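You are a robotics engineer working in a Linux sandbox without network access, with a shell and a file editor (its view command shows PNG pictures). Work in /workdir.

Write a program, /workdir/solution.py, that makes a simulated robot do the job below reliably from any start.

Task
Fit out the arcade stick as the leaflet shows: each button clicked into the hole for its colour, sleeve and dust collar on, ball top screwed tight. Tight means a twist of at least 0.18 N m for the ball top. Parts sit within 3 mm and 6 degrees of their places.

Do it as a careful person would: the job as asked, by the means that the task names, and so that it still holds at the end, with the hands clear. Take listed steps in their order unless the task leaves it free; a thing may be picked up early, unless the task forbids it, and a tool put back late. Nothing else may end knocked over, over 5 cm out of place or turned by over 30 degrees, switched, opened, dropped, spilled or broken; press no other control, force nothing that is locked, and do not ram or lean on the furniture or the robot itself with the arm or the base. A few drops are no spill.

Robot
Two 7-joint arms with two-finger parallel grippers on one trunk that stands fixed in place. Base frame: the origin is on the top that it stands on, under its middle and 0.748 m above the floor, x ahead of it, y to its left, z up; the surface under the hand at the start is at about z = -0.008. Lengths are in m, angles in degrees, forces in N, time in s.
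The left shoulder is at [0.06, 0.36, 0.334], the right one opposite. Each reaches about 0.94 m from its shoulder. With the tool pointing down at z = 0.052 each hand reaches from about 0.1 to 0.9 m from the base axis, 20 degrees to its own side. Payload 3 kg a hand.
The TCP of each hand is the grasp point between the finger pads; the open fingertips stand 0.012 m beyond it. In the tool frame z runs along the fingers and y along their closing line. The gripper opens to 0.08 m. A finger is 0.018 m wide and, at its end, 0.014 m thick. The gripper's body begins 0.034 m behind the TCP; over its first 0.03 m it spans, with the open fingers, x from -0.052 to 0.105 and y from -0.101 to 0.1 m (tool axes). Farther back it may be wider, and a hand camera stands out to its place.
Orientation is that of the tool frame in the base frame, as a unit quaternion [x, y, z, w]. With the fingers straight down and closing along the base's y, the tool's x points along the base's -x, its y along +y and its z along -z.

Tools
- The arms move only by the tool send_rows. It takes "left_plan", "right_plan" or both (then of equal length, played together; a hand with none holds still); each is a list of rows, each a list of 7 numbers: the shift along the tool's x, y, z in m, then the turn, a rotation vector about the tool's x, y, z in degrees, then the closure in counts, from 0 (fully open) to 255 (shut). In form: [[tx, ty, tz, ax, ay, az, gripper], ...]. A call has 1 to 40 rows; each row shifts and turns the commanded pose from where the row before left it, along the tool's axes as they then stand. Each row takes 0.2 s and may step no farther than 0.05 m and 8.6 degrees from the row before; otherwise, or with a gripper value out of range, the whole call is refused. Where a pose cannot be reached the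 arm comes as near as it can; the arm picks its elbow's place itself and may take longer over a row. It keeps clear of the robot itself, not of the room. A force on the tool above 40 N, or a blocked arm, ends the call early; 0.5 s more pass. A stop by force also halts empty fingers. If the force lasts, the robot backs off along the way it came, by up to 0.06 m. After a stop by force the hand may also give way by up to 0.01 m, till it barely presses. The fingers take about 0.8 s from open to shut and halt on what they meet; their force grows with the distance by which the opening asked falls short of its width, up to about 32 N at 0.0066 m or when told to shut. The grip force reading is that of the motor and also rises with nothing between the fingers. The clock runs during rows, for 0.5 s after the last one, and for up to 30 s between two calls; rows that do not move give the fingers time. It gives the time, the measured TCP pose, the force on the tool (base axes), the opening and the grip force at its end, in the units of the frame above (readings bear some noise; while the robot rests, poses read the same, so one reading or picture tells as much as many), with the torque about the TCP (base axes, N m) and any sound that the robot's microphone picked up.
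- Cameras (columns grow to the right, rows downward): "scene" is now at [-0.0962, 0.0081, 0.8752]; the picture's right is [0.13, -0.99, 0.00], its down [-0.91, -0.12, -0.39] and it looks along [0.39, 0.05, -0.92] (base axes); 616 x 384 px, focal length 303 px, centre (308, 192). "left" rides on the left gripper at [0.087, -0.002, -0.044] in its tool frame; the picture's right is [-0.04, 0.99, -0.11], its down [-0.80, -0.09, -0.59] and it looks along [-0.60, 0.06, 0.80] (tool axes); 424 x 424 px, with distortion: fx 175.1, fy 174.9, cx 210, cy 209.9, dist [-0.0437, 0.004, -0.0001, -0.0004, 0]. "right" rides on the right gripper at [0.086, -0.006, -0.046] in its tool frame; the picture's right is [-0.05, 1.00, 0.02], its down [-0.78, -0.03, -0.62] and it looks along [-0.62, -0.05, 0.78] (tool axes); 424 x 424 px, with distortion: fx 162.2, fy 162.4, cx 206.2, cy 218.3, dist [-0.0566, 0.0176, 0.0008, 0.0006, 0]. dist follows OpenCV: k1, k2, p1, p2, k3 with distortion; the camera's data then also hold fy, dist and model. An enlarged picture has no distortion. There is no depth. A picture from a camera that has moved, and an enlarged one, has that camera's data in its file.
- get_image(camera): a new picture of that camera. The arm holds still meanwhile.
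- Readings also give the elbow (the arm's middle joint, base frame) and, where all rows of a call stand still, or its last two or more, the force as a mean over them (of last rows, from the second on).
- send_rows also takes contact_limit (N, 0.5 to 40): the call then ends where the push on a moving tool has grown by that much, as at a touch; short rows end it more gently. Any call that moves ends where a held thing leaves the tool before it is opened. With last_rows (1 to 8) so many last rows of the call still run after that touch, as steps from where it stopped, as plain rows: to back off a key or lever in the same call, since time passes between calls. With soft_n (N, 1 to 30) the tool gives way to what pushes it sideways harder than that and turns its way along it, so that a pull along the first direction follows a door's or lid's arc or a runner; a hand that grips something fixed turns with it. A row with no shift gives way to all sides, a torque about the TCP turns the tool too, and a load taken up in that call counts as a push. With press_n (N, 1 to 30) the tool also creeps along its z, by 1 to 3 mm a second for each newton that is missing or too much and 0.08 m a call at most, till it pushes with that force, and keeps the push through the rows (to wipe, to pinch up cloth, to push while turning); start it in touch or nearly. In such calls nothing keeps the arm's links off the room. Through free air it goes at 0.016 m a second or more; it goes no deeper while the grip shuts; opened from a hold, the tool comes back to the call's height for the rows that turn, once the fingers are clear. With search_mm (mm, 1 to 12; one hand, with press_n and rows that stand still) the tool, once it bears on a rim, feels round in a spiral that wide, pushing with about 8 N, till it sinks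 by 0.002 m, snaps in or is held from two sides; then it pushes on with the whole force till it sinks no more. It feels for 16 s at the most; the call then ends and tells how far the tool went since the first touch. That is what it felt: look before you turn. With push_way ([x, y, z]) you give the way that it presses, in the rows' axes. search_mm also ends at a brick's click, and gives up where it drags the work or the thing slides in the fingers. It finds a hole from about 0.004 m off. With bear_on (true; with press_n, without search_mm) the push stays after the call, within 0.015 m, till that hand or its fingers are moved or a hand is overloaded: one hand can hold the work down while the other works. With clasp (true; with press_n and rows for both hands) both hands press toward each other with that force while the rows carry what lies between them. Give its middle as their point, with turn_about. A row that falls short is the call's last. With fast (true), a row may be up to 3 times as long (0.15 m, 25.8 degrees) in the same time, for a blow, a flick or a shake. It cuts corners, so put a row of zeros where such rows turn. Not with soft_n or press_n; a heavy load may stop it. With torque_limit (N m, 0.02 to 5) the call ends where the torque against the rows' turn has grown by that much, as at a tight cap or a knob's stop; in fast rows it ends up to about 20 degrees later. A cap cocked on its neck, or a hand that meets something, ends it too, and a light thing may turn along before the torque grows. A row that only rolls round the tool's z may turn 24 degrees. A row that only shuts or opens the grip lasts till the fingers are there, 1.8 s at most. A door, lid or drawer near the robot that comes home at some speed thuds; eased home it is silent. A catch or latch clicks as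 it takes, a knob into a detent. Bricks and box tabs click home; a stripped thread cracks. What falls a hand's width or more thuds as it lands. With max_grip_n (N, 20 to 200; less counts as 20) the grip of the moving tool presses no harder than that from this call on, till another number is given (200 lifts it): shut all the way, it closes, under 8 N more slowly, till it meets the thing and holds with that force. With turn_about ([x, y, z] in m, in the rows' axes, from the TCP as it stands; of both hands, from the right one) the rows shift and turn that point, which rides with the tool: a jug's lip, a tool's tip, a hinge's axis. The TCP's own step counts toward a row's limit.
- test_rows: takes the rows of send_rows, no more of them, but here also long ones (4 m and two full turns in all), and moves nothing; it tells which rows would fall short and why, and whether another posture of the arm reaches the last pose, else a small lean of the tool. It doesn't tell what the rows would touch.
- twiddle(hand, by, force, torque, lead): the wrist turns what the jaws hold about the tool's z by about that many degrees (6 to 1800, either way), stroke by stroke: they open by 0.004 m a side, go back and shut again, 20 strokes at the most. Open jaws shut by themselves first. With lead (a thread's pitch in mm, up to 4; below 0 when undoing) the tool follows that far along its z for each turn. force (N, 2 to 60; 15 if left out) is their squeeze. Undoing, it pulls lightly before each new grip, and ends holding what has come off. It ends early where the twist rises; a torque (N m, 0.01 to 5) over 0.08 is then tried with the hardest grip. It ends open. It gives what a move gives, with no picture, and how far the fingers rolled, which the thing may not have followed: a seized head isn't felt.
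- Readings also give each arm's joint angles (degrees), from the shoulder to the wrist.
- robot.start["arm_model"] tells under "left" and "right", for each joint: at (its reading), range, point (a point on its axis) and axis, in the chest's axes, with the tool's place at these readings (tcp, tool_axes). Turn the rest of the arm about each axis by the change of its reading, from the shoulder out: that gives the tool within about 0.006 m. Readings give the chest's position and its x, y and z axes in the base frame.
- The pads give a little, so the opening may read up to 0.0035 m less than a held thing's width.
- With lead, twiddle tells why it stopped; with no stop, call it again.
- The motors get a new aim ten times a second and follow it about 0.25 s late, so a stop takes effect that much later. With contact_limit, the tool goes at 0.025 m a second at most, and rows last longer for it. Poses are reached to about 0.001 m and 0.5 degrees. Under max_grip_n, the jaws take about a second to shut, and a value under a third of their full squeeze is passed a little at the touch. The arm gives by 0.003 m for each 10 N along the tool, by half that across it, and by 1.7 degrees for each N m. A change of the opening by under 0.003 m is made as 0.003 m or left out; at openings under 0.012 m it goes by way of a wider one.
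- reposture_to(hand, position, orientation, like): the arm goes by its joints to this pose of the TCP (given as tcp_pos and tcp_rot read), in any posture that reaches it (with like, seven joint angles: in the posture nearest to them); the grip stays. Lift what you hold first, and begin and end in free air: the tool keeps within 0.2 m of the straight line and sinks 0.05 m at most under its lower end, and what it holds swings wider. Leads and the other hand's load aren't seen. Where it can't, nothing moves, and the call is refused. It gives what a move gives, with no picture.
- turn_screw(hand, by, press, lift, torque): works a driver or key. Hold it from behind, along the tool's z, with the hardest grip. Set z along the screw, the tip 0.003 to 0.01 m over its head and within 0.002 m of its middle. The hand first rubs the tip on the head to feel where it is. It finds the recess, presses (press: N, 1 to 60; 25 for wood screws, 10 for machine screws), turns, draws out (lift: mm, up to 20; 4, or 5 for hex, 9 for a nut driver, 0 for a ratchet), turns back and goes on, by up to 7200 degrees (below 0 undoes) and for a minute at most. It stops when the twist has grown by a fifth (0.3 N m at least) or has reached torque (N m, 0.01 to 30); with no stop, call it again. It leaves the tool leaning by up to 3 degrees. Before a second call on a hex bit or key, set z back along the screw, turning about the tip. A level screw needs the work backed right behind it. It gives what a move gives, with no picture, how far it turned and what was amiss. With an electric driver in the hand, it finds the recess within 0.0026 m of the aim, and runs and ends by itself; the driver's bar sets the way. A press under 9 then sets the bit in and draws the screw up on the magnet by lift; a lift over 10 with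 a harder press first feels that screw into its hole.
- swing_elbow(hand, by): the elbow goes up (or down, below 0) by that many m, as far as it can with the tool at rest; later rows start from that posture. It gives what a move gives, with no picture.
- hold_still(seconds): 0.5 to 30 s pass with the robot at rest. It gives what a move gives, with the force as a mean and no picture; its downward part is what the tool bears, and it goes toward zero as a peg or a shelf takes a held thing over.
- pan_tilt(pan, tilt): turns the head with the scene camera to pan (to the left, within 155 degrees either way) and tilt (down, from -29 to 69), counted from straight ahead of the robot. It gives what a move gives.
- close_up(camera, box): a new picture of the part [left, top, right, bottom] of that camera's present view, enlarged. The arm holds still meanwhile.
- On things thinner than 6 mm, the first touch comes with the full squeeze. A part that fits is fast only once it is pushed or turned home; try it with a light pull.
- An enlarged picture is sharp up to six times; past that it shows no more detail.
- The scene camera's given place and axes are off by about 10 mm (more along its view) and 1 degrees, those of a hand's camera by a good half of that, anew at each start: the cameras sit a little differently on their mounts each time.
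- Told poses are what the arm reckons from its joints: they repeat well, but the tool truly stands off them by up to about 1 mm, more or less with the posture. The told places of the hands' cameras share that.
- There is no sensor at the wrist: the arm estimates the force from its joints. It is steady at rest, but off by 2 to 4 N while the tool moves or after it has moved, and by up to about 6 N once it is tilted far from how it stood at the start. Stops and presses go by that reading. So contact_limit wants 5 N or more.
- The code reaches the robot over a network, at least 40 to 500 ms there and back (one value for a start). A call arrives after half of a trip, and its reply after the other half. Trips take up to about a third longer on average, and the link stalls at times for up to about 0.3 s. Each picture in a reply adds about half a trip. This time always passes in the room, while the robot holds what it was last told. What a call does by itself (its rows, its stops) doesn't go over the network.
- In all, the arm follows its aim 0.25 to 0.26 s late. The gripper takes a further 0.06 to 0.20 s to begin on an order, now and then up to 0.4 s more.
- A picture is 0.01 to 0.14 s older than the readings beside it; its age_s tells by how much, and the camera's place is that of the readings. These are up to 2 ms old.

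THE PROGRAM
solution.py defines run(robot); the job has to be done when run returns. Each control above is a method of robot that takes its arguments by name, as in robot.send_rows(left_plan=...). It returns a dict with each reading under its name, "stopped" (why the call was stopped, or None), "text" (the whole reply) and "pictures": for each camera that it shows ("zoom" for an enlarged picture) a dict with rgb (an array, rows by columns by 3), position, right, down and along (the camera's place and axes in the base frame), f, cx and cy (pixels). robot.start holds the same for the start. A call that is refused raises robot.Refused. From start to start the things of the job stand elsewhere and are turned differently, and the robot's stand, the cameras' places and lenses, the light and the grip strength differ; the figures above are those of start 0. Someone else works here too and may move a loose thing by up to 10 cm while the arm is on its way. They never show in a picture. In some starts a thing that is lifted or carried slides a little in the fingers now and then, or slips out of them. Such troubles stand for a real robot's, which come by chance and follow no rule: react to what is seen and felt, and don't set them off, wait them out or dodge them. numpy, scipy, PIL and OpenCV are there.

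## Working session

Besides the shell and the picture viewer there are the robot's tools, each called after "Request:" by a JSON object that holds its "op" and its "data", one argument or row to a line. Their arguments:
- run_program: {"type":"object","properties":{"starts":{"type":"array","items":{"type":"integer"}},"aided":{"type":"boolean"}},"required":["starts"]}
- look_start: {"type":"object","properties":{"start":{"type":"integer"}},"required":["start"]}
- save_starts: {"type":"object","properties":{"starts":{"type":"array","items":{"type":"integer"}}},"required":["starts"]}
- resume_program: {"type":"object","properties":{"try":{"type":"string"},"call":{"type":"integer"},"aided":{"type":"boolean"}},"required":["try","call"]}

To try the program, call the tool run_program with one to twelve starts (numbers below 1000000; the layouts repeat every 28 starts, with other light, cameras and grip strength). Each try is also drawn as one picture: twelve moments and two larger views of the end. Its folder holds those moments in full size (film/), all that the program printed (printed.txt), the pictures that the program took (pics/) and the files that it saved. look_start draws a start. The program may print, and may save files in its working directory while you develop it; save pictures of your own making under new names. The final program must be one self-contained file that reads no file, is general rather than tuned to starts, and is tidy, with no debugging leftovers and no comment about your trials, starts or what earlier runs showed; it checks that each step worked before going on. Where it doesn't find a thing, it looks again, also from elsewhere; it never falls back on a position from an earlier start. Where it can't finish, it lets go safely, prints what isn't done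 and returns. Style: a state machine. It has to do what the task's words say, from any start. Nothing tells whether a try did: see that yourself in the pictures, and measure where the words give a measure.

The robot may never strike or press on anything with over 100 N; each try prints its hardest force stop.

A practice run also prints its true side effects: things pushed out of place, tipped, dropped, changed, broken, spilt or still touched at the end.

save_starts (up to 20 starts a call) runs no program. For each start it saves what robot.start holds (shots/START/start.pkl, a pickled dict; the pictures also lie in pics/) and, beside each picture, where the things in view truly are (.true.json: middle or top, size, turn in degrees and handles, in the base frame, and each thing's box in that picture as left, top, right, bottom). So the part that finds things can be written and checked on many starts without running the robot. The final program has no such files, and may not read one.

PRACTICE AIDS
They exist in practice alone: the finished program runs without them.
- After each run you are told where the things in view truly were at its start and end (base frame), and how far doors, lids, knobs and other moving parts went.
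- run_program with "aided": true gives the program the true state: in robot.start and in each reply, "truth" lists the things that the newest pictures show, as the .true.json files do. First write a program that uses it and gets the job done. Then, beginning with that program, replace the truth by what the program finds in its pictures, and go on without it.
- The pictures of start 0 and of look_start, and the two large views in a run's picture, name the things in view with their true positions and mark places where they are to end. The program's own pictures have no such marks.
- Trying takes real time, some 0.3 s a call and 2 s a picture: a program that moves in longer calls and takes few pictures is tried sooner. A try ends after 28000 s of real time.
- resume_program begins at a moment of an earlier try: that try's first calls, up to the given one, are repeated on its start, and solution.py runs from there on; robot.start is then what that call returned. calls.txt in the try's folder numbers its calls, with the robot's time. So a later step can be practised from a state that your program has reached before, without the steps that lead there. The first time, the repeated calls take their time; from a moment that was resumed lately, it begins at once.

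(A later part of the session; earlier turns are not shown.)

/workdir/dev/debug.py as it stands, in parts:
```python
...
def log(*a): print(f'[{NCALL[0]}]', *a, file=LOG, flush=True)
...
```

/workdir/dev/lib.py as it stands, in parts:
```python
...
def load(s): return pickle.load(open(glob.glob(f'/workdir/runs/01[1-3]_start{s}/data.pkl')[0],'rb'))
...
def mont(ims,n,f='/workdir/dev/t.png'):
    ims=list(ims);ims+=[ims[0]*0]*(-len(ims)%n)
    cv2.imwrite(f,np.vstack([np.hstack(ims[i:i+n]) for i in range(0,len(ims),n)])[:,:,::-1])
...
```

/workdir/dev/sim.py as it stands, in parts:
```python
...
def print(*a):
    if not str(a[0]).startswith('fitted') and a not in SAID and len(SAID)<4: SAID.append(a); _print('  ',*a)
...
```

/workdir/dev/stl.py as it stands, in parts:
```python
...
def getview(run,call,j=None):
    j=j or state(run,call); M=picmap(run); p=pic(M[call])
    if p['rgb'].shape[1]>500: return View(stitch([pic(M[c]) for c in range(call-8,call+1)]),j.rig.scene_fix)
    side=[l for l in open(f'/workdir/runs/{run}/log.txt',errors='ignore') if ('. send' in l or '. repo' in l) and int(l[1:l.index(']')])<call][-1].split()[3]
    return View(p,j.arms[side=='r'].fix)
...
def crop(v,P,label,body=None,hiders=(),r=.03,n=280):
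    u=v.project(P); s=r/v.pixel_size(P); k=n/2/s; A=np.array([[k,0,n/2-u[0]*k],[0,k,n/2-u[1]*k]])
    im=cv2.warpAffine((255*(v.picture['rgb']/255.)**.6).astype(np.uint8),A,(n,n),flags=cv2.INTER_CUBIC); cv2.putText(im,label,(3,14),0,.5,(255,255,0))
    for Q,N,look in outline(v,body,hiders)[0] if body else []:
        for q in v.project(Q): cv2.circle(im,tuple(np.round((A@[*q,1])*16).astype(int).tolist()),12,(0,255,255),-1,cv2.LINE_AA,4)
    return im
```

```bash
cd /workdir/dev; (OMP_NUM_THREADS=1 timeout 1500 python sim.py $(seq 0 2 27) > /tmp/simA.txt 2>&1 &); (OMP_NUM_THREADS=1 timeout 1500 python sim.py $(seq 1 2 27) > /tmp/simB.txt 2>&1 &); cat debug.py; cat sm.sh; cat exp/drop.py
```

```text
# ======== DEV ONLY
import pickle, time, sys, os
np.set_printoptions(precision=1, suppress=True, linewidth=200)
LOG = open('log.txt', 'w'); REC = []; SHOWN = []; TRUTH = []; NCALL = [0]; LIMITS = [1500, 2400]; T0 = time.time()
def log(*a): print(f'[{NCALL[0]}]', *a, file=LOG, flush=True)
_print = print
def print(*a, **k):
    if 'file' in k: return _print(*a, **k)
    log('PRINT', *a)
    if not str(a[0]).startswith(('fitted', 'not done', 'carry: DROP')) and len(SHOWN) < 7: SHOWN.append(1); _print(f'[{NCALL[0]}]', *[short(str(x))[:110] for x in a])
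NAMES = {'sleeve': 'shaft sleeve', 'collar': 'dust collar', 'ball top': 'ball top', **{c + ' button': c + ' arcade button' for c in COLOURS}}
def err(p):
    T = [t for t in TRUTH if t['name'] == NAMES[p.kind]]
    if not T: return ''
    t = min(T, key=lambda t: norm(p.position - t['centre']))
    return f"err {(p.position - t['centre']) * 1e3} truetilt {t['tilt']}"
def desc(p): return f'{p.kind} {p.position * 1e3} tilt {p.tilt:.1f} s {p.score:.2f} {err(p)}'
def short(s):
    import re
    return re.sub(r'\(.*?\)|stopped in |the force on the tool |; the commanded.*', '', s or '')
class Proxy:
    def __init__(s, r): s.r = r; s.start = r.start; s.Refused = r.Refused
    def __getattr__(s, n):
        def f(**k):
            NCALL[0] += 1
            assert NCALL[0] < LIMITS[0] and time.time() - T0 < LIMITS[1], 'DEV LIMIT'
            try: r = getattr(s.r, n)(**k)
            except s.Refused as e:
                log('   . REFUSED', n, {a: np.round(b, 3).tolist() for a, b in k.items() if a in ('position', 'like')}, k.get('hand'), str(e)[:80]); raise
            if r.get('pictures') and 'truth' in r: TRUTH[:] = r['truth']
            ex = [l[:200] for l in r['text'].split('\n') if l and not l.startswith(('t:', 'left_', 'right_', 'chest', 'head', 'every row', 'left joints allow', 'right joints allow', 'stops so far', 'stopped in'))]
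            if n in ('send_rows', 'reposture_to', 'twiddle'):
                h = k.get('hand') or ('left' if 'left_plan' in k else 'right')
                o = {a: b for a, b in k.items() if a in ('contact_limit', 'press_n', 'torque_limit', 'search_mm', 'soft_n')}
                log('   .', n[:4], h[0], len(k.get(h + '_plan', [])), o or '', 't', r['t'], np.array(r[h + '_tcp_pos']) * 1e3, 'F', np.array(r[h + '_contact_force']), 'Mz', r[h + '_moment'][2], 'op', r[h + '_opening'], np.round(r[h + '_joint angles']).astype(int) if n != 'send_rows' else '', short(r['stopped']), ex or '')
            elif n == 'test_rows' and ex: log('   . test', ex)
            return r
        return f
def wrapf(owner, name, after):
    g = owner[name] if isinstance(owner, dict) else getattr(owner, name)
    @functools.wraps(g)
    def f(*a, **k):
        t = time.process_time(); r = g(*a, **k); after(r, time.process_time() - t, *a, **k); return r
    owner.__setitem__(name, f) if isinstance(owner, dict) else setattr(owner, name, f)
class Pk(pickle.Pickler):
    def persistent_id(s, o):
        if isinstance(o, type) and globals().get(o.__name__) is o and o.__name__ != 'Rotation': return o.__name__
        if isinstance(o, Shape): return next(n for n in ('BUTTON', 'SLEEVE', 'COLLAR', 'BALL') if o is globals()[n])
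        if isinstance(o, Proxy): return 'PROXY'
        if isinstance(o, View): return 'NONE'
class Un(pickle.Unpickler):
    def persistent_load(s, n): return globals().get(n)
def st(r, dt, j):
    if r and r.__name__ in ('choose', 'carry', 'screw'): Pk(open(f'state_{NCALL[0]}.pkl', 'wb')).dump((j, r.__name__, NCALL[0]))
    log('STATE ->', r and r.__name__, f'cpu {dt:.1f}')
    if r and r.__name__ in ('approach', 'insert'):
        s = j.stance; log('  stance', j.steps[0], s.arm.name, f'cost {s.cost:.1f} pitch {s.pitch:.0f} yaw {np.degrees(np.arctan2(-s.rotation[0, 1], s.rotation[1, 1])):.0f}', s.low * 1e3)
for n in 'make_way survey calibrate choose approach grasp search carry insert check_seat press catch_thread screw tighten tick_off set_down recover inspect'.split():
    if hasattr(Job, n): wrapf(Job, n, st)
def ff(r, dt, view, body, slack, reaches, hiders=(), frame=None):
    who = sys._getframe(2).f_code.co_name
    if who in ('attempts', '<listcomp>', 'find_case'): return
    if isinstance(r, Part): log('  fit', who, desc(r), 'moved', (r.position - body.position) @ (np.eye(3) if frame is None else frame) * 1e3)
    else: log('  fit', who, f'case s {r.score:.2f} moved', (r.position - body.position) * 1e3, f'{angle_between(r.axes, body.axes):.2f}')
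    REC.append((NCALL[0], who, {k: v for k, v in view.picture.items() if k != 'rgb'}, view.origin, view.axes, {k: copy.copy(v) for k, v in vars(body).items() if k != 'shape'}, r.position, r.axes, hiders, frame, list(TRUTH)))
wrapf(globals(), 'fit', ff)
def fp(r, dt, view, room, area=None, hiders=(), expected=None):
    for p in r:
        log('  found', desc(p))
        if expected and p.kind == expected.kind: REC.append((NCALL[0], 'hover', {k: v for k, v in view.picture.items() if k != 'rgb'}, view.origin, view.axes, {k: v for k, v in vars(p).items() if k != 'shape'}, p.position, p.axes, [*hiders, room.case.rim()], None, list(TRUTH)))
wrapf(globals(), 'find_parts', fp)
def ad(r, dt, S, c):
    T = [t for t in TRUTH if 'case' in t['name']]
    log('ADJUST', [(n[0], round(float(c.score), 2)) for n, v, c in S], f'rms {r[2] * 1e3:.2f} k {r[1].scale:.4f}', r[1].position * 1e3, T and (T[0]['centre'], T[0]['size'], T[0]['foot_top_z']), 'table %.1f' % (r[1].position[2] * 1e3 - 50 * r[1].scale), {n: (f[:3] * 1e3, np.degrees(f[3:])) for n, f in r[0].items()})
wrapf(globals(), 'adjust', ad)
def run(robot):
    global PROXY
    PROXY = Proxy(robot)
    if 'STATE' in globals():
        import io, base64, zlib
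        j, name, NCALL[0] = Un(io.BytesIO(zlib.decompress(base64.b64decode(STATE)))).load()
        j.make_way = getattr(j, name)
        if 'patch' in globals(): patch(j)
    else: j = Job(PROXY)
    try: j.run()
    finally:
        pickle.dump(REC, open('rec.pkl', 'wb')); _print('left', j.steps and j.steps[0], 'real %.0f s cpu %.0f' % (time.time() - T0, time.process_time()))
#!/bin/bash
# sm.sh run [from to]: short story of a run (only the step's own kind)
python3 - "$@" <<'P'
import sys,glob,re
f=glob.glob(f'/workdir/runs/{sys.argv[1]}/log.txt')[0]; a,b=map(int,(sys.argv[2:4] or (0,9999)))
L=[l for l in open(f,errors='ignore') if l.startswith('[')]; last=None
kinds=[re.search(r"kind='([^']*)'",l) for l in L]; nxt=None; K=[]
for l,k in zip(L[::-1],kinds[::-1]):
    m=k or re.search(r'fitted: (.*)',l); nxt=m[1].strip() if m else nxt; K.append(nxt)
for l,k in zip(L,K[::-1]):
    n=int(l[1:l.index(']')])
    if not a<=n<=b: continue
    if 'PRINT' in l or 'TRUTH' in l or 'stance' in l or (k and 'found '+k in l) or '-> set_down' in l or 'REFUSED' in l:
        l=re.sub(r' +',' ',l.strip()); l=re.sub(r"Step\(kind='|', hole=|\(right hand\)|\(left hand\)| button|; the commanded.*|STATE |PRINT |stopped in |reposture_to.*|the force on the tool |\(the read.*","",l); l=re.sub(r'(\d\d)\.\d?(?!\d)',r'\1',l)
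        if 'REFUSED' in l and last=='R': continue
        last='R' if 'REFUSED' in l else ''; print(l[:130])
P

# ---- DEV: practice drops
MOST_TRIES = 9; LIMITS[:] = 2500, 3000
_carry, _finish, DONE, RNG = Job.carry, Job.finish, set(), [None]
def carry(j):
    arm = j.arm; RNG[0] = RNG[0] or np.random.default_rng([DROPSEED, int(j.room.case.position[0] * 1e2)])
    if len(j.steps) in DONE or arm.held.kind != j.steps[0].kind or len(j.steps) not in DROPS: return _carry(j)
    DONE.add(len(j.steps)); P = Planner(arm, j.room, arm.opening)
    for u in [RNG[0].uniform(*DROPU), .5, .25, 0]:
        to = arm.position + u * (j.seat.position - arm.position) * (1, 1, 0) + .01 * UP
        if P.slide(arm.joints, [(to, arm.rotation)]) is not None: break
    poses = arm.line(to, None, .012); poses = [poses[0]] * (4 - len(poses)) + poses
    plan = arm.plan(poses); rows = plan[arm.name + '_plan']
    for r in rows[-3:]: r[6] = 255 * (1 - (arm.opening + .006) / .08)
    j.rig.act('send_rows', **plan); arm.aim = poses[-1]; arm.play([arm.aim] * 3)
    raise Setback('DROP')
def finish(j):
    if not j.steps or j.room.doubt: return _finish(j)
    print('SKIPPED', j.steps[0])
    if j.arm and j.arm.held: j.lay_down()
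    j.steps.pop(0); j.tries, j.avoided, j.last_seen, j.fasten = 0, [], None, None
    return j.choose
Job.carry, Job.finish = carry, finish
def lo(r, dt, j):
    log('TRUTH', [(t['name'][:6], np.round(np.array(t['centre']) * 1e3).tolist(), t['tilt']) for t in TRUTH if t['name'] == NAMES[j.steps[0].kind]], 'plate %.0f' % (j.room.case.position[2] * 1e3))
wrapf(Job, 'look_over', lo)
_cal = Job.calibrate
def calibrate(j):
    r = _cal(j); j.steps = [s for i, s in enumerate(j.steps) if 11 - i in DROPS]; DROPS[:] = range(12); return r
Job.calibrate = calibrate
```

```bash
cd /workdir/dev; ls ../runs | tail -8; ls ../runs/028*; cat stl.py; cat lib.py; cat tile.py; ls exp
```

```text
025_start0
025_start1
025_start2
025_start4
026_start4
027_start0
028_start0
028_start4
../runs/028_start0:
calls.txt
film
film.png
log.txt
pics
printed.txt
rec.pkl
solution.py
state_1001.pkl
state_1010.pkl
state_1037.pkl
state_1046.pkl
state_1073.pkl
state_1082.pkl
state_1109.pkl
state_124.pkl
state_134.pkl
state_150.pkl
state_160.pkl
state_185.pkl
state_194.pkl
state_210.pkl
state_220.pkl
state_247.pkl
state_259.pkl
state_276.pkl
state_287.pkl
state_312.pkl
state_323.pkl
state_339.pkl
state_349.pkl
state_375.pkl
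state_384.pkl
state_411.pkl
state_415.pkl
state_419.pkl
state_424.pkl
state_430.pkl
state_435.pkl
state_444.pkl
state_450.pkl
state_461.pkl
state_478.pkl
state_488.pkl
state_510.pkl
state_533.pkl
state_556.pkl
state_576.pkl
state_594.pkl
state_60.pkl
state_621.pkl
state_633.pkl
state_644.pkl
state_656.pkl
state_666.pkl
state_677.pkl
state_688.pkl
state_699.pkl
state_70.pkl
state_723.pkl
state_732.pkl
state_741.pkl
state_757.pkl
state_768.pkl
state_781.pkl
state_791.pkl
state_807.pkl
state_817.pkl
state_830.pkl
state_839.pkl
state_855.pkl
state_865.pkl
state_87.pkl
state_892.pkl
state_901.pkl
state_928.pkl
state_937.pkl
state_964.pkl
state_973.pkl
state_98.pkl

../runs/028_start4:
calls.txt
film
film.png
log.txt
pics
printed.txt
rec.pkl
solution.py
state_122.pkl
state_136.pkl
state_152.pkl
state_163.pkl
state_185.pkl
state_195.pkl
state_213.pkl
state_224.pkl
state_255.pkl
state_264.pkl
state_281.pkl
state_291.pkl
state_318.pkl
state_327.pkl
state_343.pkl
state_353.pkl
state_379.pkl
state_388.pkl
state_404.pkl
state_414.pkl
state_442.pkl
state_452.pkl
state_475.pkl
state_478.pkl
state_480.pkl
state_497.pkl
state_507.pkl
state_517.pkl
state_527.pkl
state_537.pkl
state_548.pkl
state_565.pkl
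state_571.pkl
state_577.pkl
state_59.pkl
state_592.pkl
state_597.pkl
state_603.pkl
state_612.pkl
state_627.pkl
state_637.pkl
state_644.pkl
state_660.pkl
state_670.pkl
state_680.pkl
state_69.pkl
state_690.pkl
state_700.pkl
state_710.pkl
state_720.pkl
state_730.pkl
state_756.pkl
state_767.pkl
state_784.pkl
state_796.pkl
state_809.pkl
state_819.pkl
state_836.pkl
state_843.pkl
state_852.pkl
state_86.pkl
state_868.pkl
state_930.pkl
state_99.pkl
from lib import *
import lib,io
class Un(pickle.Unpickler):
    def persistent_load(s,n): return vars(lib).get(n)
def state(run,call=None):
    fs=sorted(glob.glob(f'/workdir/runs/{run}/state_*.pkl'),key=lambda f:int(f.split('_')[-1][:-4]))
    f=[x for x in fs if call is None or int(x.split('_')[-1][:-4])<=call]
    j=Un(open(f[0] if call is None else f[-1],'rb')).load()[0]; r=j.room
    r.trunks=Room([a.chain.shoulder for a in j.arms]).trunks
    if not hasattr(r,'corner'): R=spin(UP,r.wall[1]); r.corner=r.wall[0]+.38*R[:,0],R; r.ball_axes=np.eye(3)
    return j
@functools.cache
def picmap(run):
    C=[int(l.split()[0]) for l in open(f'/workdir/runs/{run}/calls.txt') if 'close_up' in l or 'get_image' in l]
    P=sorted([f[:-4] for f in glob.glob(f'/workdir/runs/{run}/pics/*.png') if not f.split('/')[-1].startswith('000')],key=lambda f:int(f.split('/')[-1].split('_')[0]))
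    for r in [int(l[1:l.index(']')]) for l in open(f'/workdir/runs/{run}/log.txt',errors='ignore') if '. REFUSED' in l]: C=[c+(c>=r) for c in C]
    return dict(zip(C,P))
def getview(run,call,j=None):
    j=j or state(run,call); M=picmap(run); p=pic(M[call])
    if p['rgb'].shape[1]>500: return View(stitch([pic(M[c]) for c in range(call-8,call+1)]),j.rig.scene_fix)
    side=[l for l in open(f'/workdir/runs/{run}/log.txt',errors='ignore') if ('. send' in l or '. repo' in l) and int(l[1:l.index(']')])<call][-1].split()[3]
    return View(p,j.arms[side=='r'].fix)
import re
def getfingers(run,call,j,v):
    if v.size[0]>500: return ()
    l=[l for l in open(f'/workdir/runs/{run}/log.txt',errors='ignore') if ('. send' in l or '. repo' in l) and int(l[1:l.index(']')])<call][-1]
    a=j.arms[l.split()[3]=='r']; K=('right','down','along'); R=np.stack([v.picture[k] for k in K],1)@np.stack([a.mount[k] for k in K])
    j.rig.readings=dict(j.rig.readings,**{a.name+'_tcp_rot':Rotation.from_matrix(R).as_quat(),a.name+'_tcp_pos':v.picture['position']-R@a.eye,a.name+'_opening':float(l.split(' op ')[1].split()[0])})
    return a.fingers()
def sightings(run,least=5):
    for l in open(f'/workdir/runs/{run}/log.txt',errors='ignore'):
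        m=re.match(r'\[(\d+)\] +found (.*?) \[(.*?)\] tilt (\S+) s (\S+) err \[(.*?)\] truetilt (\d+)',l)
        if m and int(m[7])>=least:
            p,e=(np.array(m[i].split(),float)/1e3 for i in(3,6))
            if norm(e)<.015: yield int(m[1]),m[2],p-e,int(m[7])
        if l.startswith('[') and int(l[1:l.index(']')])>3000: break
def crop(v,P,label,body=None,hiders=(),r=.03,n=280):
    u=v.project(P); s=r/v.pixel_size(P); k=n/2/s; A=np.array([[k,0,n/2-u[0]*k],[0,k,n/2-u[1]*k]])
    im=cv2.warpAffine((255*(v.picture['rgb']/255.)**.6).astype(np.uint8),A,(n,n),flags=cv2.INTER_CUBIC); cv2.putText(im,label,(3,14),0,.5,(255,255,0))
    for Q,N,look in outline(v,body,hiders)[0] if body else []:
        for q in v.project(Q): cv2.circle(im,tuple(np.round((A@[*q,1])*16).astype(int).tolist()),12,(0,255,255),-1,cv2.LINE_AA,4)
    return im
import glob,os
for f in sorted(glob.glob('/workdir/dev/src/*.py')):
    exec(compile(open(f).read(),f,'exec'))
np.set_printoptions(precision=4,suppress=True,linewidth=200)
import pickle,sys,time
def load(s): return pickle.load(open(glob.glob(f'/workdir/runs/01[1-3]_start{s}/data.pkl')[0],'rb'))
def draw(view,body,hiders=(),mag=1,crop=None,im=None):
    if im is None: im=cv2.resize((255*(view.picture['rgb']/255.)**.6).astype(np.uint8),None,fx=mag,fy=mag,interpolation=cv2.INTER_CUBIC)
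    for P,N,look in outline(view,body,hiders)[0]:
        for u in view.project(P): cv2.circle(im,tuple(np.round(((u+.5)*mag-.5)*16).astype(int).tolist()),12,(0,255,255),-1,cv2.LINE_AA,4)
    if crop:
        u=(view.project(body.position)+.5)*mag; im=cv2.getRectSubPix(im,(crop,crop),tuple(map(float,u)))
    return im
def mont(ims,n,f='/workdir/dev/t.png'):
    ims=list(ims);ims+=[ims[0]*0]*(-len(ims)%n)
    cv2.imwrite(f,np.vstack([np.hstack(ims[i:i+n]) for i in range(0,len(ims),n)])[:,:,::-1])
import json
def pic(path):
    j=json.load(open(path+'.json'));j={k:(np.array(v) if isinstance(v,list) else v) for k,v in j.items()};j['rgb']=cv2.imread(path+'.png')[:,:,::-1].copy();return j
def mkroom(v):
    r=Room([np.array([.06,.36,.334]),np.array([.06,-.36,.334])]);r.case=find_case(Map(v,.045),{});top=Map(v,r.table)
    r.colours,r.card=find_leaflet(top);r.corner=find_corner(top,r.card);r.other_mat=find_other_mat(top);r.doubt=0;r.wanted=Counter({kind: 2 if shape is BUTTON else 1 for kind, (shape, _) in KINDS.items()});return r,top
STARTS=[*range(12),12,14,19,21,22,23]
import sys,cv2,numpy as np
# tile.py out ncols scale files...
out=sys.argv[1]; nc=int(sys.argv[2]); sc=float(sys.argv[3])
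ims=[]
for f in sys.argv[4:]:
    im=cv2.imread(f)
    im=cv2.resize(im,None,fx=sc,fy=sc,interpolation=cv2.INTER_CUBIC if sc>1 else cv2.INTER_AREA)
    cv2.putText(im,f.split('/')[-1][:-4],(3,14),0,0.5,(0,255,255),1)
    ims.append(im)
H=max(i.shape[0] for i in ims);W=max(i.shape[1] for i in ims)
ims=[cv2.copyMakeBorder(i,0,H-i.shape[0],0,W-i.shape[1],0) for i in ims]
while len(ims)%nc: ims.append(ims[0]*0)
cv2.imwrite(out,np.vstack([np.hstack(ims[i:i+nc]) for i in range(0,len(ims),nc)]))
base.py
drop.py
e1.py
e2.py
e20.py
e21.py
e22.py
e23.py
e24.py
e25.py
e26.py
e27.py
e28.py
e3.py
e4.py
e5.py
e6.py
e7.py
```

```bash
cd /workdir/dev; grep -n "ball top" ../runs/028_start4/log.txt | grep -E "found|fit" | tail -22 | cut -c1-170; echo; grep -n "ball top" ../runs/028_start0/log.txt | grep -E "found|fit" | tail -12 | cut -c1-170; python - <<'P'
import json,glob
f=glob.glob('/workdir/shots/3*/pics/*scene.true.json')[0]
for t in json.load(open(f)) if isinstance(json.load(open(f)),list) else json.load(open(f)).get('things'):
    if 'ball' in t['name']: print(t)
P
```

```text
765:[670]   found ball top [452.1 115.5   7.3] tilt 0.0 s 0.89 err [-0.9  0.5 -0.7] truetilt 0
772:[680]   found ball top [452.1 115.4   7.3] tilt 0.0 s 0.91 err [-0.9  0.4 -0.7] truetilt 0
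778:[690]   found ball top [452.1 115.5   7.3] tilt 0.0 s 0.91 err [-0.9  0.5 -0.7] truetilt 0
785:[700]   found ball top [452.1 115.5   7.3] tilt 0.0 s 0.91 err [-0.9  0.5 -0.7] truetilt 0
793:[710]   found ball top [452.1 115.6   7.3] tilt 0.0 s 0.89 err [-0.9  0.6 -0.7] truetilt 0
799:[720]   found ball top [452.1 115.5   7.3] tilt 0.0 s 0.91 err [-0.9  0.5 -0.7] truetilt 0
807:[730]   found ball top [452.1 115.5   7.2] tilt 0.0 s 0.89 err [-0.9  0.5 -0.8] truetilt 0
835:[756]   found ball top [452.  115.7   7.3] tilt 0.0 s 0.85 err [-1.   0.7 -0.7] truetilt 0
863:[784]   found ball top [452.1 115.6   7.3] tilt 0.0 s 0.85 err [-0.9  0.6 -0.7] truetilt 0
908:[814]   found ball top [452.3 115.    7.1] tilt 0.0 s 1.00 err [-0.7 -0.  -0.9] truetilt 0
923:[836]   found ball top [445.9 193.7   7.3] tilt 0.0 s 1.00 err [ 33.9  11.7 -52.7] truetilt 0
926:[836]   fit is_seated ball top [331.3 316.5  86.8] tilt 0.0 s 0.10 err [-80.7 134.5  26.8] truetilt 0 moved [-0.1 -0.  -0.6]
936:[843]   found ball top [410.7 181.5  59.9] tilt 0.0 s 0.96 err [-1.3 -0.5 -0.1] truetilt 0
943:[847]   found ball top [411.1 181.6  59.7] tilt 0.0 s 1.00 err [-0.9 -0.4 -0.3] truetilt 0
950:[853]   fit check_grip ball top [410.6 181.6  94.5] tilt 0.1 s 1.00 err [-1.4  0.6 -0.5] truetilt 0 moved [-0.2  0.2  0.2]
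951:[853]   fit check_grip ball top [410.4 181.6  94.4] tilt 0.1 s 1.00 err [-1.6  0.6 -0.6] truetilt 0 moved [-0.3  0.2  0.3]
957:[858]   fit check_grip ball top [330.7 316.3 123.8] tilt 0.0 s 1.00 err [-1.3  0.3 -1.2] truetilt 0 moved [0.  0.4 0.3]
958:[858]   fit check_grip ball top [330.5 316.3 123.7] tilt 0.3 s 1.00 err [-1.5  0.3 -1.3] truetilt 0 moved [-0.1  0.4  0.4]
960:[860]   fit check_grip ball top [330.2 317.  101.2] tilt 0.0 s 1.00 err [-1.8  0.  -0.8] truetilt 0 moved [-0.2 -0.1 -0.5]
961:[860]   fit check_grip ball top [330.1 317.1 101.2] tilt 0.3 s 1.00 err [-1.9  0.1 -0.8] truetilt 0 moved [-0.2 -0.2 -0.5]
1037:[930]   fit is_seated ball top [331.  315.5  86.3] tilt 0.0 s 1.00 err [ 0.  -0.5 -0.7] truetilt 0 moved [ 0.2 -1.  -1. ]
1039:[930] PRINT fitted: ball top

1273:[1052]   fit check_grip ball top [271.  274.1 125.8] tilt 0.5 s 1.00 err [2.  0.1 0.8] truetilt 85 moved [ 0.   0.  -0.1]
1275:[1054]   fit check_grip ball top [271.1 273.7 102.6] tilt 0.2 s 0.97 err [ 2.1 -0.3  0.6] truetilt 85 moved [ 0.1  0.4 -0.2]
1276:[1054]   fit check_grip ball top [271.1 273.6 102.7] tilt 0.1 s 1.00 err [ 2.1 -0.4  0.7] truetilt 85 moved [ 0.1  0.4 -0.3]
1297:[1073]   found ball top [420.8 -60.    9.2] tilt 0.0 s 0.96 err [ 1.8 -1.   0.2] truetilt 85
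1303:[1077]   found ball top [420.2 -59.7   9.3] tilt 0.0 s 1.00 err [ 1.2 -0.7  0.3] truetilt 85
1310:[1083]   fit check_grip ball top [420.5 -59.8  98. ] tilt 0.1 s 1.00 err [1.5 0.2 1. ] truetilt 85 moved [-0.  -0.6 -1.4]
1311:[1083]   fit check_grip ball top [420.6 -60.1  98.2] tilt 0.7 s 1.00 err [ 1.6 -0.1  1.2] truetilt 85 moved [ 0.2 -0.7 -1.6]
1317:[1088]   fit check_grip ball top [271.7 274.1 125.7] tilt 0.1 s 1.00 err [1.7 0.1 0.7] truetilt 85 moved [-0.2  0.4 -0.1]
1318:[1088]   fit check_grip ball top [271.5 274.4 125.6] tilt 0.8 s 1.00 err [1.5 0.4 0.6] truetilt 85 moved [-0.5  0.4 -0. ]
1320:[1090]   fit check_grip ball top [271.4 274.5 102.3] tilt 0.2 s 0.97 err [1.4 0.5 1.3] truetilt 85 moved [ 0.4 -0.1  0.8]
1321:[1090]   fit check_grip ball top [271.5 274.2 102.4] tilt 0.1 s 0.97 err [1.5 0.2 1.4] truetilt 85 moved [ 0.7 -0.1  0.7]
1342:[1109]   found ball top [420.2 -59.3   9.1] tilt 0.0 s 0.98 err [ 1.2 -0.3  0.1] truetilt 85
{'name': 'ball top', 'centre': [0.429, -0.053, 0.011], 'size': [0.037, 0.035, 0.035], 'yaw': -14.0, 'tilt': 0, 'foot_top_z': [-0.006, 0.028], 'box': [349, 140, 361, 151]}
```

```bash
cd /workdir/dev; rm -f t.png; python - <<'P'
from stl import *
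run='028_start0'; ims=[]
for l in open(f'/workdir/runs/{run}/log.txt'):
    m=re.match(r'\[(\d+)\] +(found|fit check_grip) ball top \[(.*?)\].*truetilt (\d+)',l)
    if m and int(m[4])>10:
        c=int(m[1])
        if ims and c==last: continue
        last=c
        P=np.array(m[3].split(),float)/1e3
        try: v=getview(run,c)
        except KeyError: continue
        ims.append(crop(v,P,f'{c} {m[4]}',r=.024,n=220))
print(len(ims)); mont(ims[:24],6)
P
```

```text
36
```

View /workdir/dev/t.png

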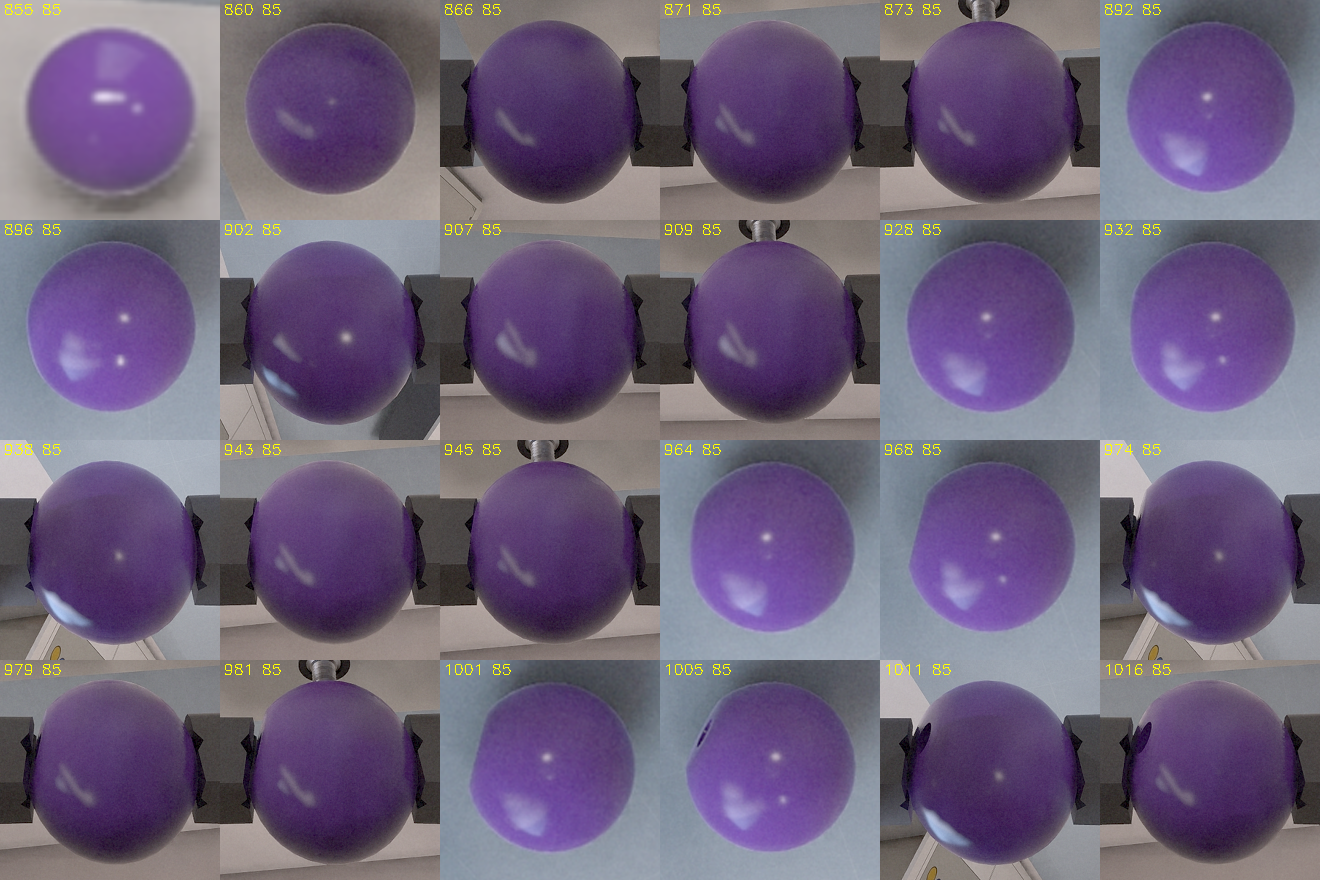

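```bash
cat /tmp/simA.txt /tmp/simB.txt | cut -c1-200; pgrep -fa sim.py
```

```text
2 k 1.0 tab -0.0066500000000000005 11
2 ok [7, 7] calls 338 (0.002, 'insert') {'set_down': 0, 'screw': 1, 'stroke': 17, 'recover': 0} 115s
0 k 1.0448275862068965 tab -0.008261896551724138 10
0 ok [7, 7] calls 330 (0.0022, 'insert') {'set_down': 0, 'screw': 1, 'stroke': 17, 'recover': 0} 130s
4 k 1.0551724137931036 tab -0.009403103448275864 10
4 ok [7, 7] calls 334 (0.0022, 'insert') {'set_down': 0, 'screw': 1, 'stroke': 17, 'recover': 0} 96s
6 k 0.9482758620689656 tab -0.0029439655172413814 11
6 ok [7, 7] calls 339 (0.0018, 'insert') {'set_down': 0, 'screw': 2, 'stroke': 17, 'recover': 0} 91s
3 k 1.0551724137931036 tab -0.006403103448275865 11
   SEARCH 3 Step(kind='yellow button', hole=5) []
   SEARCH 3 Step(kind='yellow button', hole=5) []
   not done: yellow button in hole 6
   not done: green button in hole 5
   not done: sleeve
   not done: collar
3 LEFT 5 [7, 7] calls 169 (0.0058, 'insert') {'set_down': 0, 'screw': 0, 'stroke': 0, 'recover': 2} 69s
1 k 0.9413793103448277 tab 0.00015017241379310098 11
1 ok [7, 7] calls 337 (0.0018, 'insert') {'set_down': 0, 'screw': 1, 'stroke': 17, 'recover': 0} 102s
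5 k 0.9344827586206897 tab -0.004755689655172415 10
5 ok [7, 7] calls 340 (0.0017, 'insert') {'set_down': 0, 'screw': 1, 'stroke': 17, 'recover': 0} 117s
6769 timeout 1500 python sim.py 0 2 4 6 8 10 12 14 16 18 20 22 24 26
6772 timeout 1500 python sim.py 1 3 5 7 9 11 13 15 17 19 21 23 25 27
```

```bash
cd /workdir/dev; cat sim.py; cat ed.py
```

```text
"""offline kinematic stand-in: python sim.py [starts...] ; env SEED=n scatters/tips parts"""
from lib import *
NAMES = {'sleeve': 'shaft sleeve', 'collar': 'dust collar', 'ball top': 'ball top', **{c + ' button': c + ' arcade button' for c in COLOURS}}
HID={0:(.076,.003),7:(.189,.372)}
def world(s):
    if s==25:
        w=dict(world(8)); k=.286/.29; w['case']=(np.array([.287,.102,-.007+.05*k]),spin(UP,np.radians(-91)),k)
        w['parts']=[(n,np.array(p)/100) for n,p in [('ball top',(16.6,23.5)),('blue button',(13,11)),('blue button',(48,-11)),('collar',(45,19)),('green button',(35,-16)),('green button',(43,-1)),('red button',(34,35)),('red button',(45,12)),('yellow button',(9,2.1)),('yellow button',(28,-18)),('sleeve',(16,3))]]; return w
    f=f'/workdir/dev/cache/w{s}.pkl'
    if not os.path.exists(f):
        d=load(s); v=View(stitch(d['tiles'])); r,_=mkroom(v); P=find_parts(v,r)
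        os.makedirs('cache',exist_ok=True)
        M=[(p,min([np.array(t['centre']) for t in d['truth'] if t['name']==NAMES[p.kind]],key=lambda c:norm(c-p.position),default=None)) for p in P if p.score>.68]
        M=[(v.project(p.position),c) for p,c in M if c is not None and norm((c-p.position)[:2])<.05]
        fix=least_squares(lambda x:np.r_[np.ravel([View(v.picture,x).project(c)-u for u,c in M]),x/.01],np.zeros(6)).x
        v=View(v.picture,fix); r,_=mkroom(v); T=[t for t in d['truth'] if 'case' in t['name']][0]; k=max(T['size'][:2])/.29
        tab=np.median([t['centre'][2]-.01365*k for t in d['truth'] if 'button' in t['name']]); c=r.case
        r.case=Case(v.on_level(v.project(c.position),tab+.05*k),c.axes,k); top=Map(v,r.table); r.colours,r.card=find_leaflet(top);r.corner=find_corner(top,r.card);r.other_mat=find_other_mat(top); P=find_parts(v,r)
        _print(s,'k',k,'tab',tab,len(P))
        pickle.dump(dict(case=(r.case.position,r.case.axes,r.case.scale),card=r.card,wall=r.corner,mat=r.other_mat,colours=r.colours,parts=[(p.kind,p.position) for p in P if p.score>.68]),open(f,'wb'))
    return pickle.load(open(f,'rb'))
class Fake:
    class Refused(Exception): pass
    def __init__(s,n):
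        s.start=pickle.load(open(f'/workdir/shots/{n}/start.pkl','rb')); s.r=dict(s.start); s.ch={h:Chain(s.start,h) for h in('left','right')}; s.n=0; s.worst=(1,'')
        s.cmd={h:s.ch[h].forward(np.array(s.r[h+'_joint angles']))[:2] for h in s.ch}
    def put(s,h,q,**k):
        p,R,_=s.ch[h].forward(q); Rl,tl=s.ch[h].links(q); s.n+=1
        s.r=dict(s.r,**{h+'_tcp_pos':p,h+'_tcp_rot':Rotation.from_matrix(R).as_quat(),h+'_joint angles':q,h+'_elbow':Rl[3]@s.ch[h].points[3]+tl[3],'stopped':None,'text':''}); s.r.update(k); return s.r
    def watch(s,h,Q):
        j=s.job
        if j.room.card is None: return
        a=j.arms[h=='right']; d,j.room.doubt=j.room.doubt,0; parts=j.room.parts; j.room.parts=[p for p in parts if p is not j.part]
        P=Planner(a,j.room,a.opening); j.room.doubt=d; j.room.parts=parts; P.loaded=P.hand; g=P.gaps(np.array(Q)).min(); m=a.chain.margin(np.array(Q)).min()
        if m<0: print('   joint limit',j.now,m)
        s.worst=min(s.worst,(round(float(g),4),j.now))
    def send_rows(s,**k):
        h='left' if 'left_plan' in k else 'right'; rows=np.array(k[h+'_plan']); assert 1<=len(rows)<=40,len(rows); assert norm(rows[:,:3]).max()<=.05 and norm(rows[:,3:6]).max()<=8.6
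        p,R=s.cmd[h]; Q=[np.array(s.r[h+'_joint angles'])]; j=s.job; z0=s.r[h+'_tcp_pos'][2]
        for r in rows: p=p+R@r[:3]; R=R@Rotation.from_rotvec(r[3:6],degrees=True).as_matrix(); Q.append(s.ch[h].follow(Q[-1],p,R,1)[0])
        s.cmd[h]=p,R; s.watch(h,Q); op=.08*(1-rows[-1,6]/255); ex={}
        if op<.001 and (j.now in('grasp','stroke','tighten') or j.arm.held): op=j.part.shape.width*j.seat.scale
        if j.now=='press' and 'contact_limit' not in k and p[2]<j.stance.low[2]-.002: ex['text']='heard: snap'
        if j.now=='stroke' and 'torque_limit' in k and j.turned>2600: ex['stopped']='torque'
        if j.now=='catch_thread' and op>0 and j.arm.held and abs(p[2]-z0)<.005: ex[h+'_tcp_pos']=np.array([*p[:2],z0])
        return s.put(h,Q[-1],**{h+'_opening':op,h+'_moment':[0,0,.5*(rows[-1,6]>254)]},**ex)
    def test_rows(s,**k): return {'text':''}
    def pan_tilt(s,**k): return s.r
    def reposture_to(s,hand,like,**k):
        q=np.array(like); s.watch(hand,np.linspace(s.r[hand+'_joint angles'],q,12)); s.cmd[hand]=s.ch[hand].forward(q)[:2]; return s.put(hand,q)
class Sim(Job):
    def survey(j):
        w=j.w; r=j.room; r.case=Case(*w['case']); r.card,r.corner,r.other_mat=w['card'],w['wall'],w['mat']; k=r.case.scale
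        r.case.axes=spin(UP,np.arctan2(r.case.axes[1,0],r.case.axes[0,0]))
        r.parts=[Part(kind,k,[*p[:2],r.table+k*KINDS[kind][0].height/2]) for kind,p in w['parts']]
        r.wanted=Counter({kind: 2 if shape is BUTTON else 1 for kind, (shape, _) in KINDS.items()})
        if j.s in HID and not any(p.kind=='sleeve' for p in r.parts): r.parts.append(Part('sleeve',k,[*HID[j.s],r.table+k*.0128]))
        for kind,n in r.wanted.items():
            for _ in range(n-sum(p.kind==kind for p in r.parts)): r.parts.append(Part(kind,k,free_spots(r)[0]+UP*k*KINDS[kind][0].height/2))
        if SEED:
            rng=np.random.default_rng([SEED,j.s]); d,r.doubt=r.doubt,0
            for i,p in enumerate(r.parts):
                for _ in range(99):
                    q=p.position+spin(UP,rng.uniform(0,7))[0]*rng.uniform(.03,.1)
                    if distances(q,r.furniture()+r.work(p)[1:]).min()>p.radius+CLEAR: break
                else: continue
                tilt=rng.choice(p.shape.rests) if p.shape.rests and rng.random()<TIP else 0
                n=Part(p.kind,k,q,spin(UP,rng.uniform(0,7))@spin([0,1,0],np.radians(tilt))); n.position[2]=r.table+n.depth(); r.parts[i]=n
            r.doubt=d
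        for p in r.parts: p.score=.9
        return j.calibrate
    def calibrate(j):
        j.views=[]
        for arm in j.arms:
            j.use(arm); j.views.append(sum(bool(j.view_from(arm,j.room.case.place(HOLES.mean(0)),.1,w[0]-45*arm.chain.side,*w[1:])) for w in CALIBRATION_VIEWS)) if not SEED else 0
        j.room.doubt=0; c=j.w['colours']
        j.steps=[Step(f"{c[h]} button",h) for h in(3,2,1,0,7,6,5,4)]+[Step(k,None) for k in("sleeve","collar","ball top")]; return j.choose
    def note_parts(j,view,middle,radius,expected=None): return [p for p in j.room.parts if norm(p.position-middle)<radius]
    def look_at_case(j,*a): pass
    def look_over(j,*a): pass
    def check_grip(j): return True
    def is_seated(j,view,*a): return view is not None
    def search(j): _print('   SEARCH',j.s,j.steps[0],[(p.position.round(3),round(p.tilt)) for p in j.room.parts if p.kind==j.steps[0].kind]); return j.finish if j.count['search']>1 else j.choose
    def inspect(j): return j.finish
    def run(j):
        for n in [n for n in dir(Job) if n in 'make_way survey calibrate choose approach grasp search carry insert check_seat press catch_thread screw stroke tighten tick_off set_down recover finish free_up'.split()]:
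            def mk(n,g):
                def f():
                    j.now=n; j.count[n]=j.count.get(n,0)+1; r=g()
                    if V and n in('choose','carry','set_down') and j.stance: s=j.stance; _print('  ',n,j.steps and j.steps[0].kind,'->',r.__name__,s.arm.name,f'c{s.cost:.1f} p{s.pitch:.0f}',s.low.round(3),f'tilt {j.part.tilt:.0f}')
                    if V=='2' and n in('screw','stroke','tighten','catch_thread'): _print('  ',n,round(j.turned),j.stance.pitch,j.arm.joints.round())
                    return r
                f.__name__=n; return f
            setattr(j,n,mk(n,getattr(j,n)))
        Job.run(j)
Arm.look=lambda *a:True
SEED=int(os.environ.get('SEED',0)); TIP=float(os.environ.get('TIP',0)); V=os.environ.get('V'); CLEAR=float(os.environ.get('CLEAR',.015))
_print=print
def print(*a):
    if not str(a[0]).startswith('fitted') and a not in SAID and len(SAID)<4: SAID.append(a); _print('  ',*a)
import lib; lib.print=print
def one(s):
    global SAID; SAID=[]
    t=time.time(); r=Fake(s); j=Sim(r); r.job=j; j.w=world(s); j.s=s; j.count={}; j.run()
    _print(s,'LEFT %d'%len(j.steps) if j.steps else 'ok',j.views,'calls',r.n,r.worst,{k:j.count.get(k,0) for k in('set_down','screw','stroke','recover')},'%.0fs'%(time.time()-t),flush=True)
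if __name__=='__main__':
    from multiprocessing import Pool
    S=[int(x) for x in sys.argv[1:]] or sorted({*STARTS,*[int(f.split('/w')[-1][:-4]) for f in glob.glob('cache/w*.pkl')]})
    Pool(2).map(one,S,1)
import re
class F:
    def __init__(s,n):
        import glob; s.p=glob.glob(f'/workdir/dev/src/{n}*.py')[0] if n[0].isdigit() else n; s.s=open(s.p).read()
    def __enter__(s): return s
    def __exit__(s,t,*a):
        if t is None: open(s.p,'w').write(s.s)
    def sub(s,a,b):
        assert s.s.count(a)==1,(s.s.count(a),a); s.s=s.s.replace(a,b)
    def method(s,name,new):
        a=s.s.index(f"    def {name}(self"); m=re.search(r"\n(    (def |# ---|@)|\n(def|class) |\Z)",s.s[a+10:]); b=a+10+m.start()
        s.s=s.s[:a]+new.strip('\n')+"\n"+s.s[b:] if new else s.s[:a]+s.s[b+1:]
    def func(s,name,new):
        a=s.s.index(f"def {name}(") if s.s.startswith(f"def {name}(") else s.s.index(f"\ndef {name}(")+1; m=re.search(r"\n\n\n|\n*\Z",s.s[a:]); b=a+m.start()
        s.s=s.s[:a]+new.strip('\n')+s.s[b:] if new else s.s[:a]+s.s[b+3:]
```

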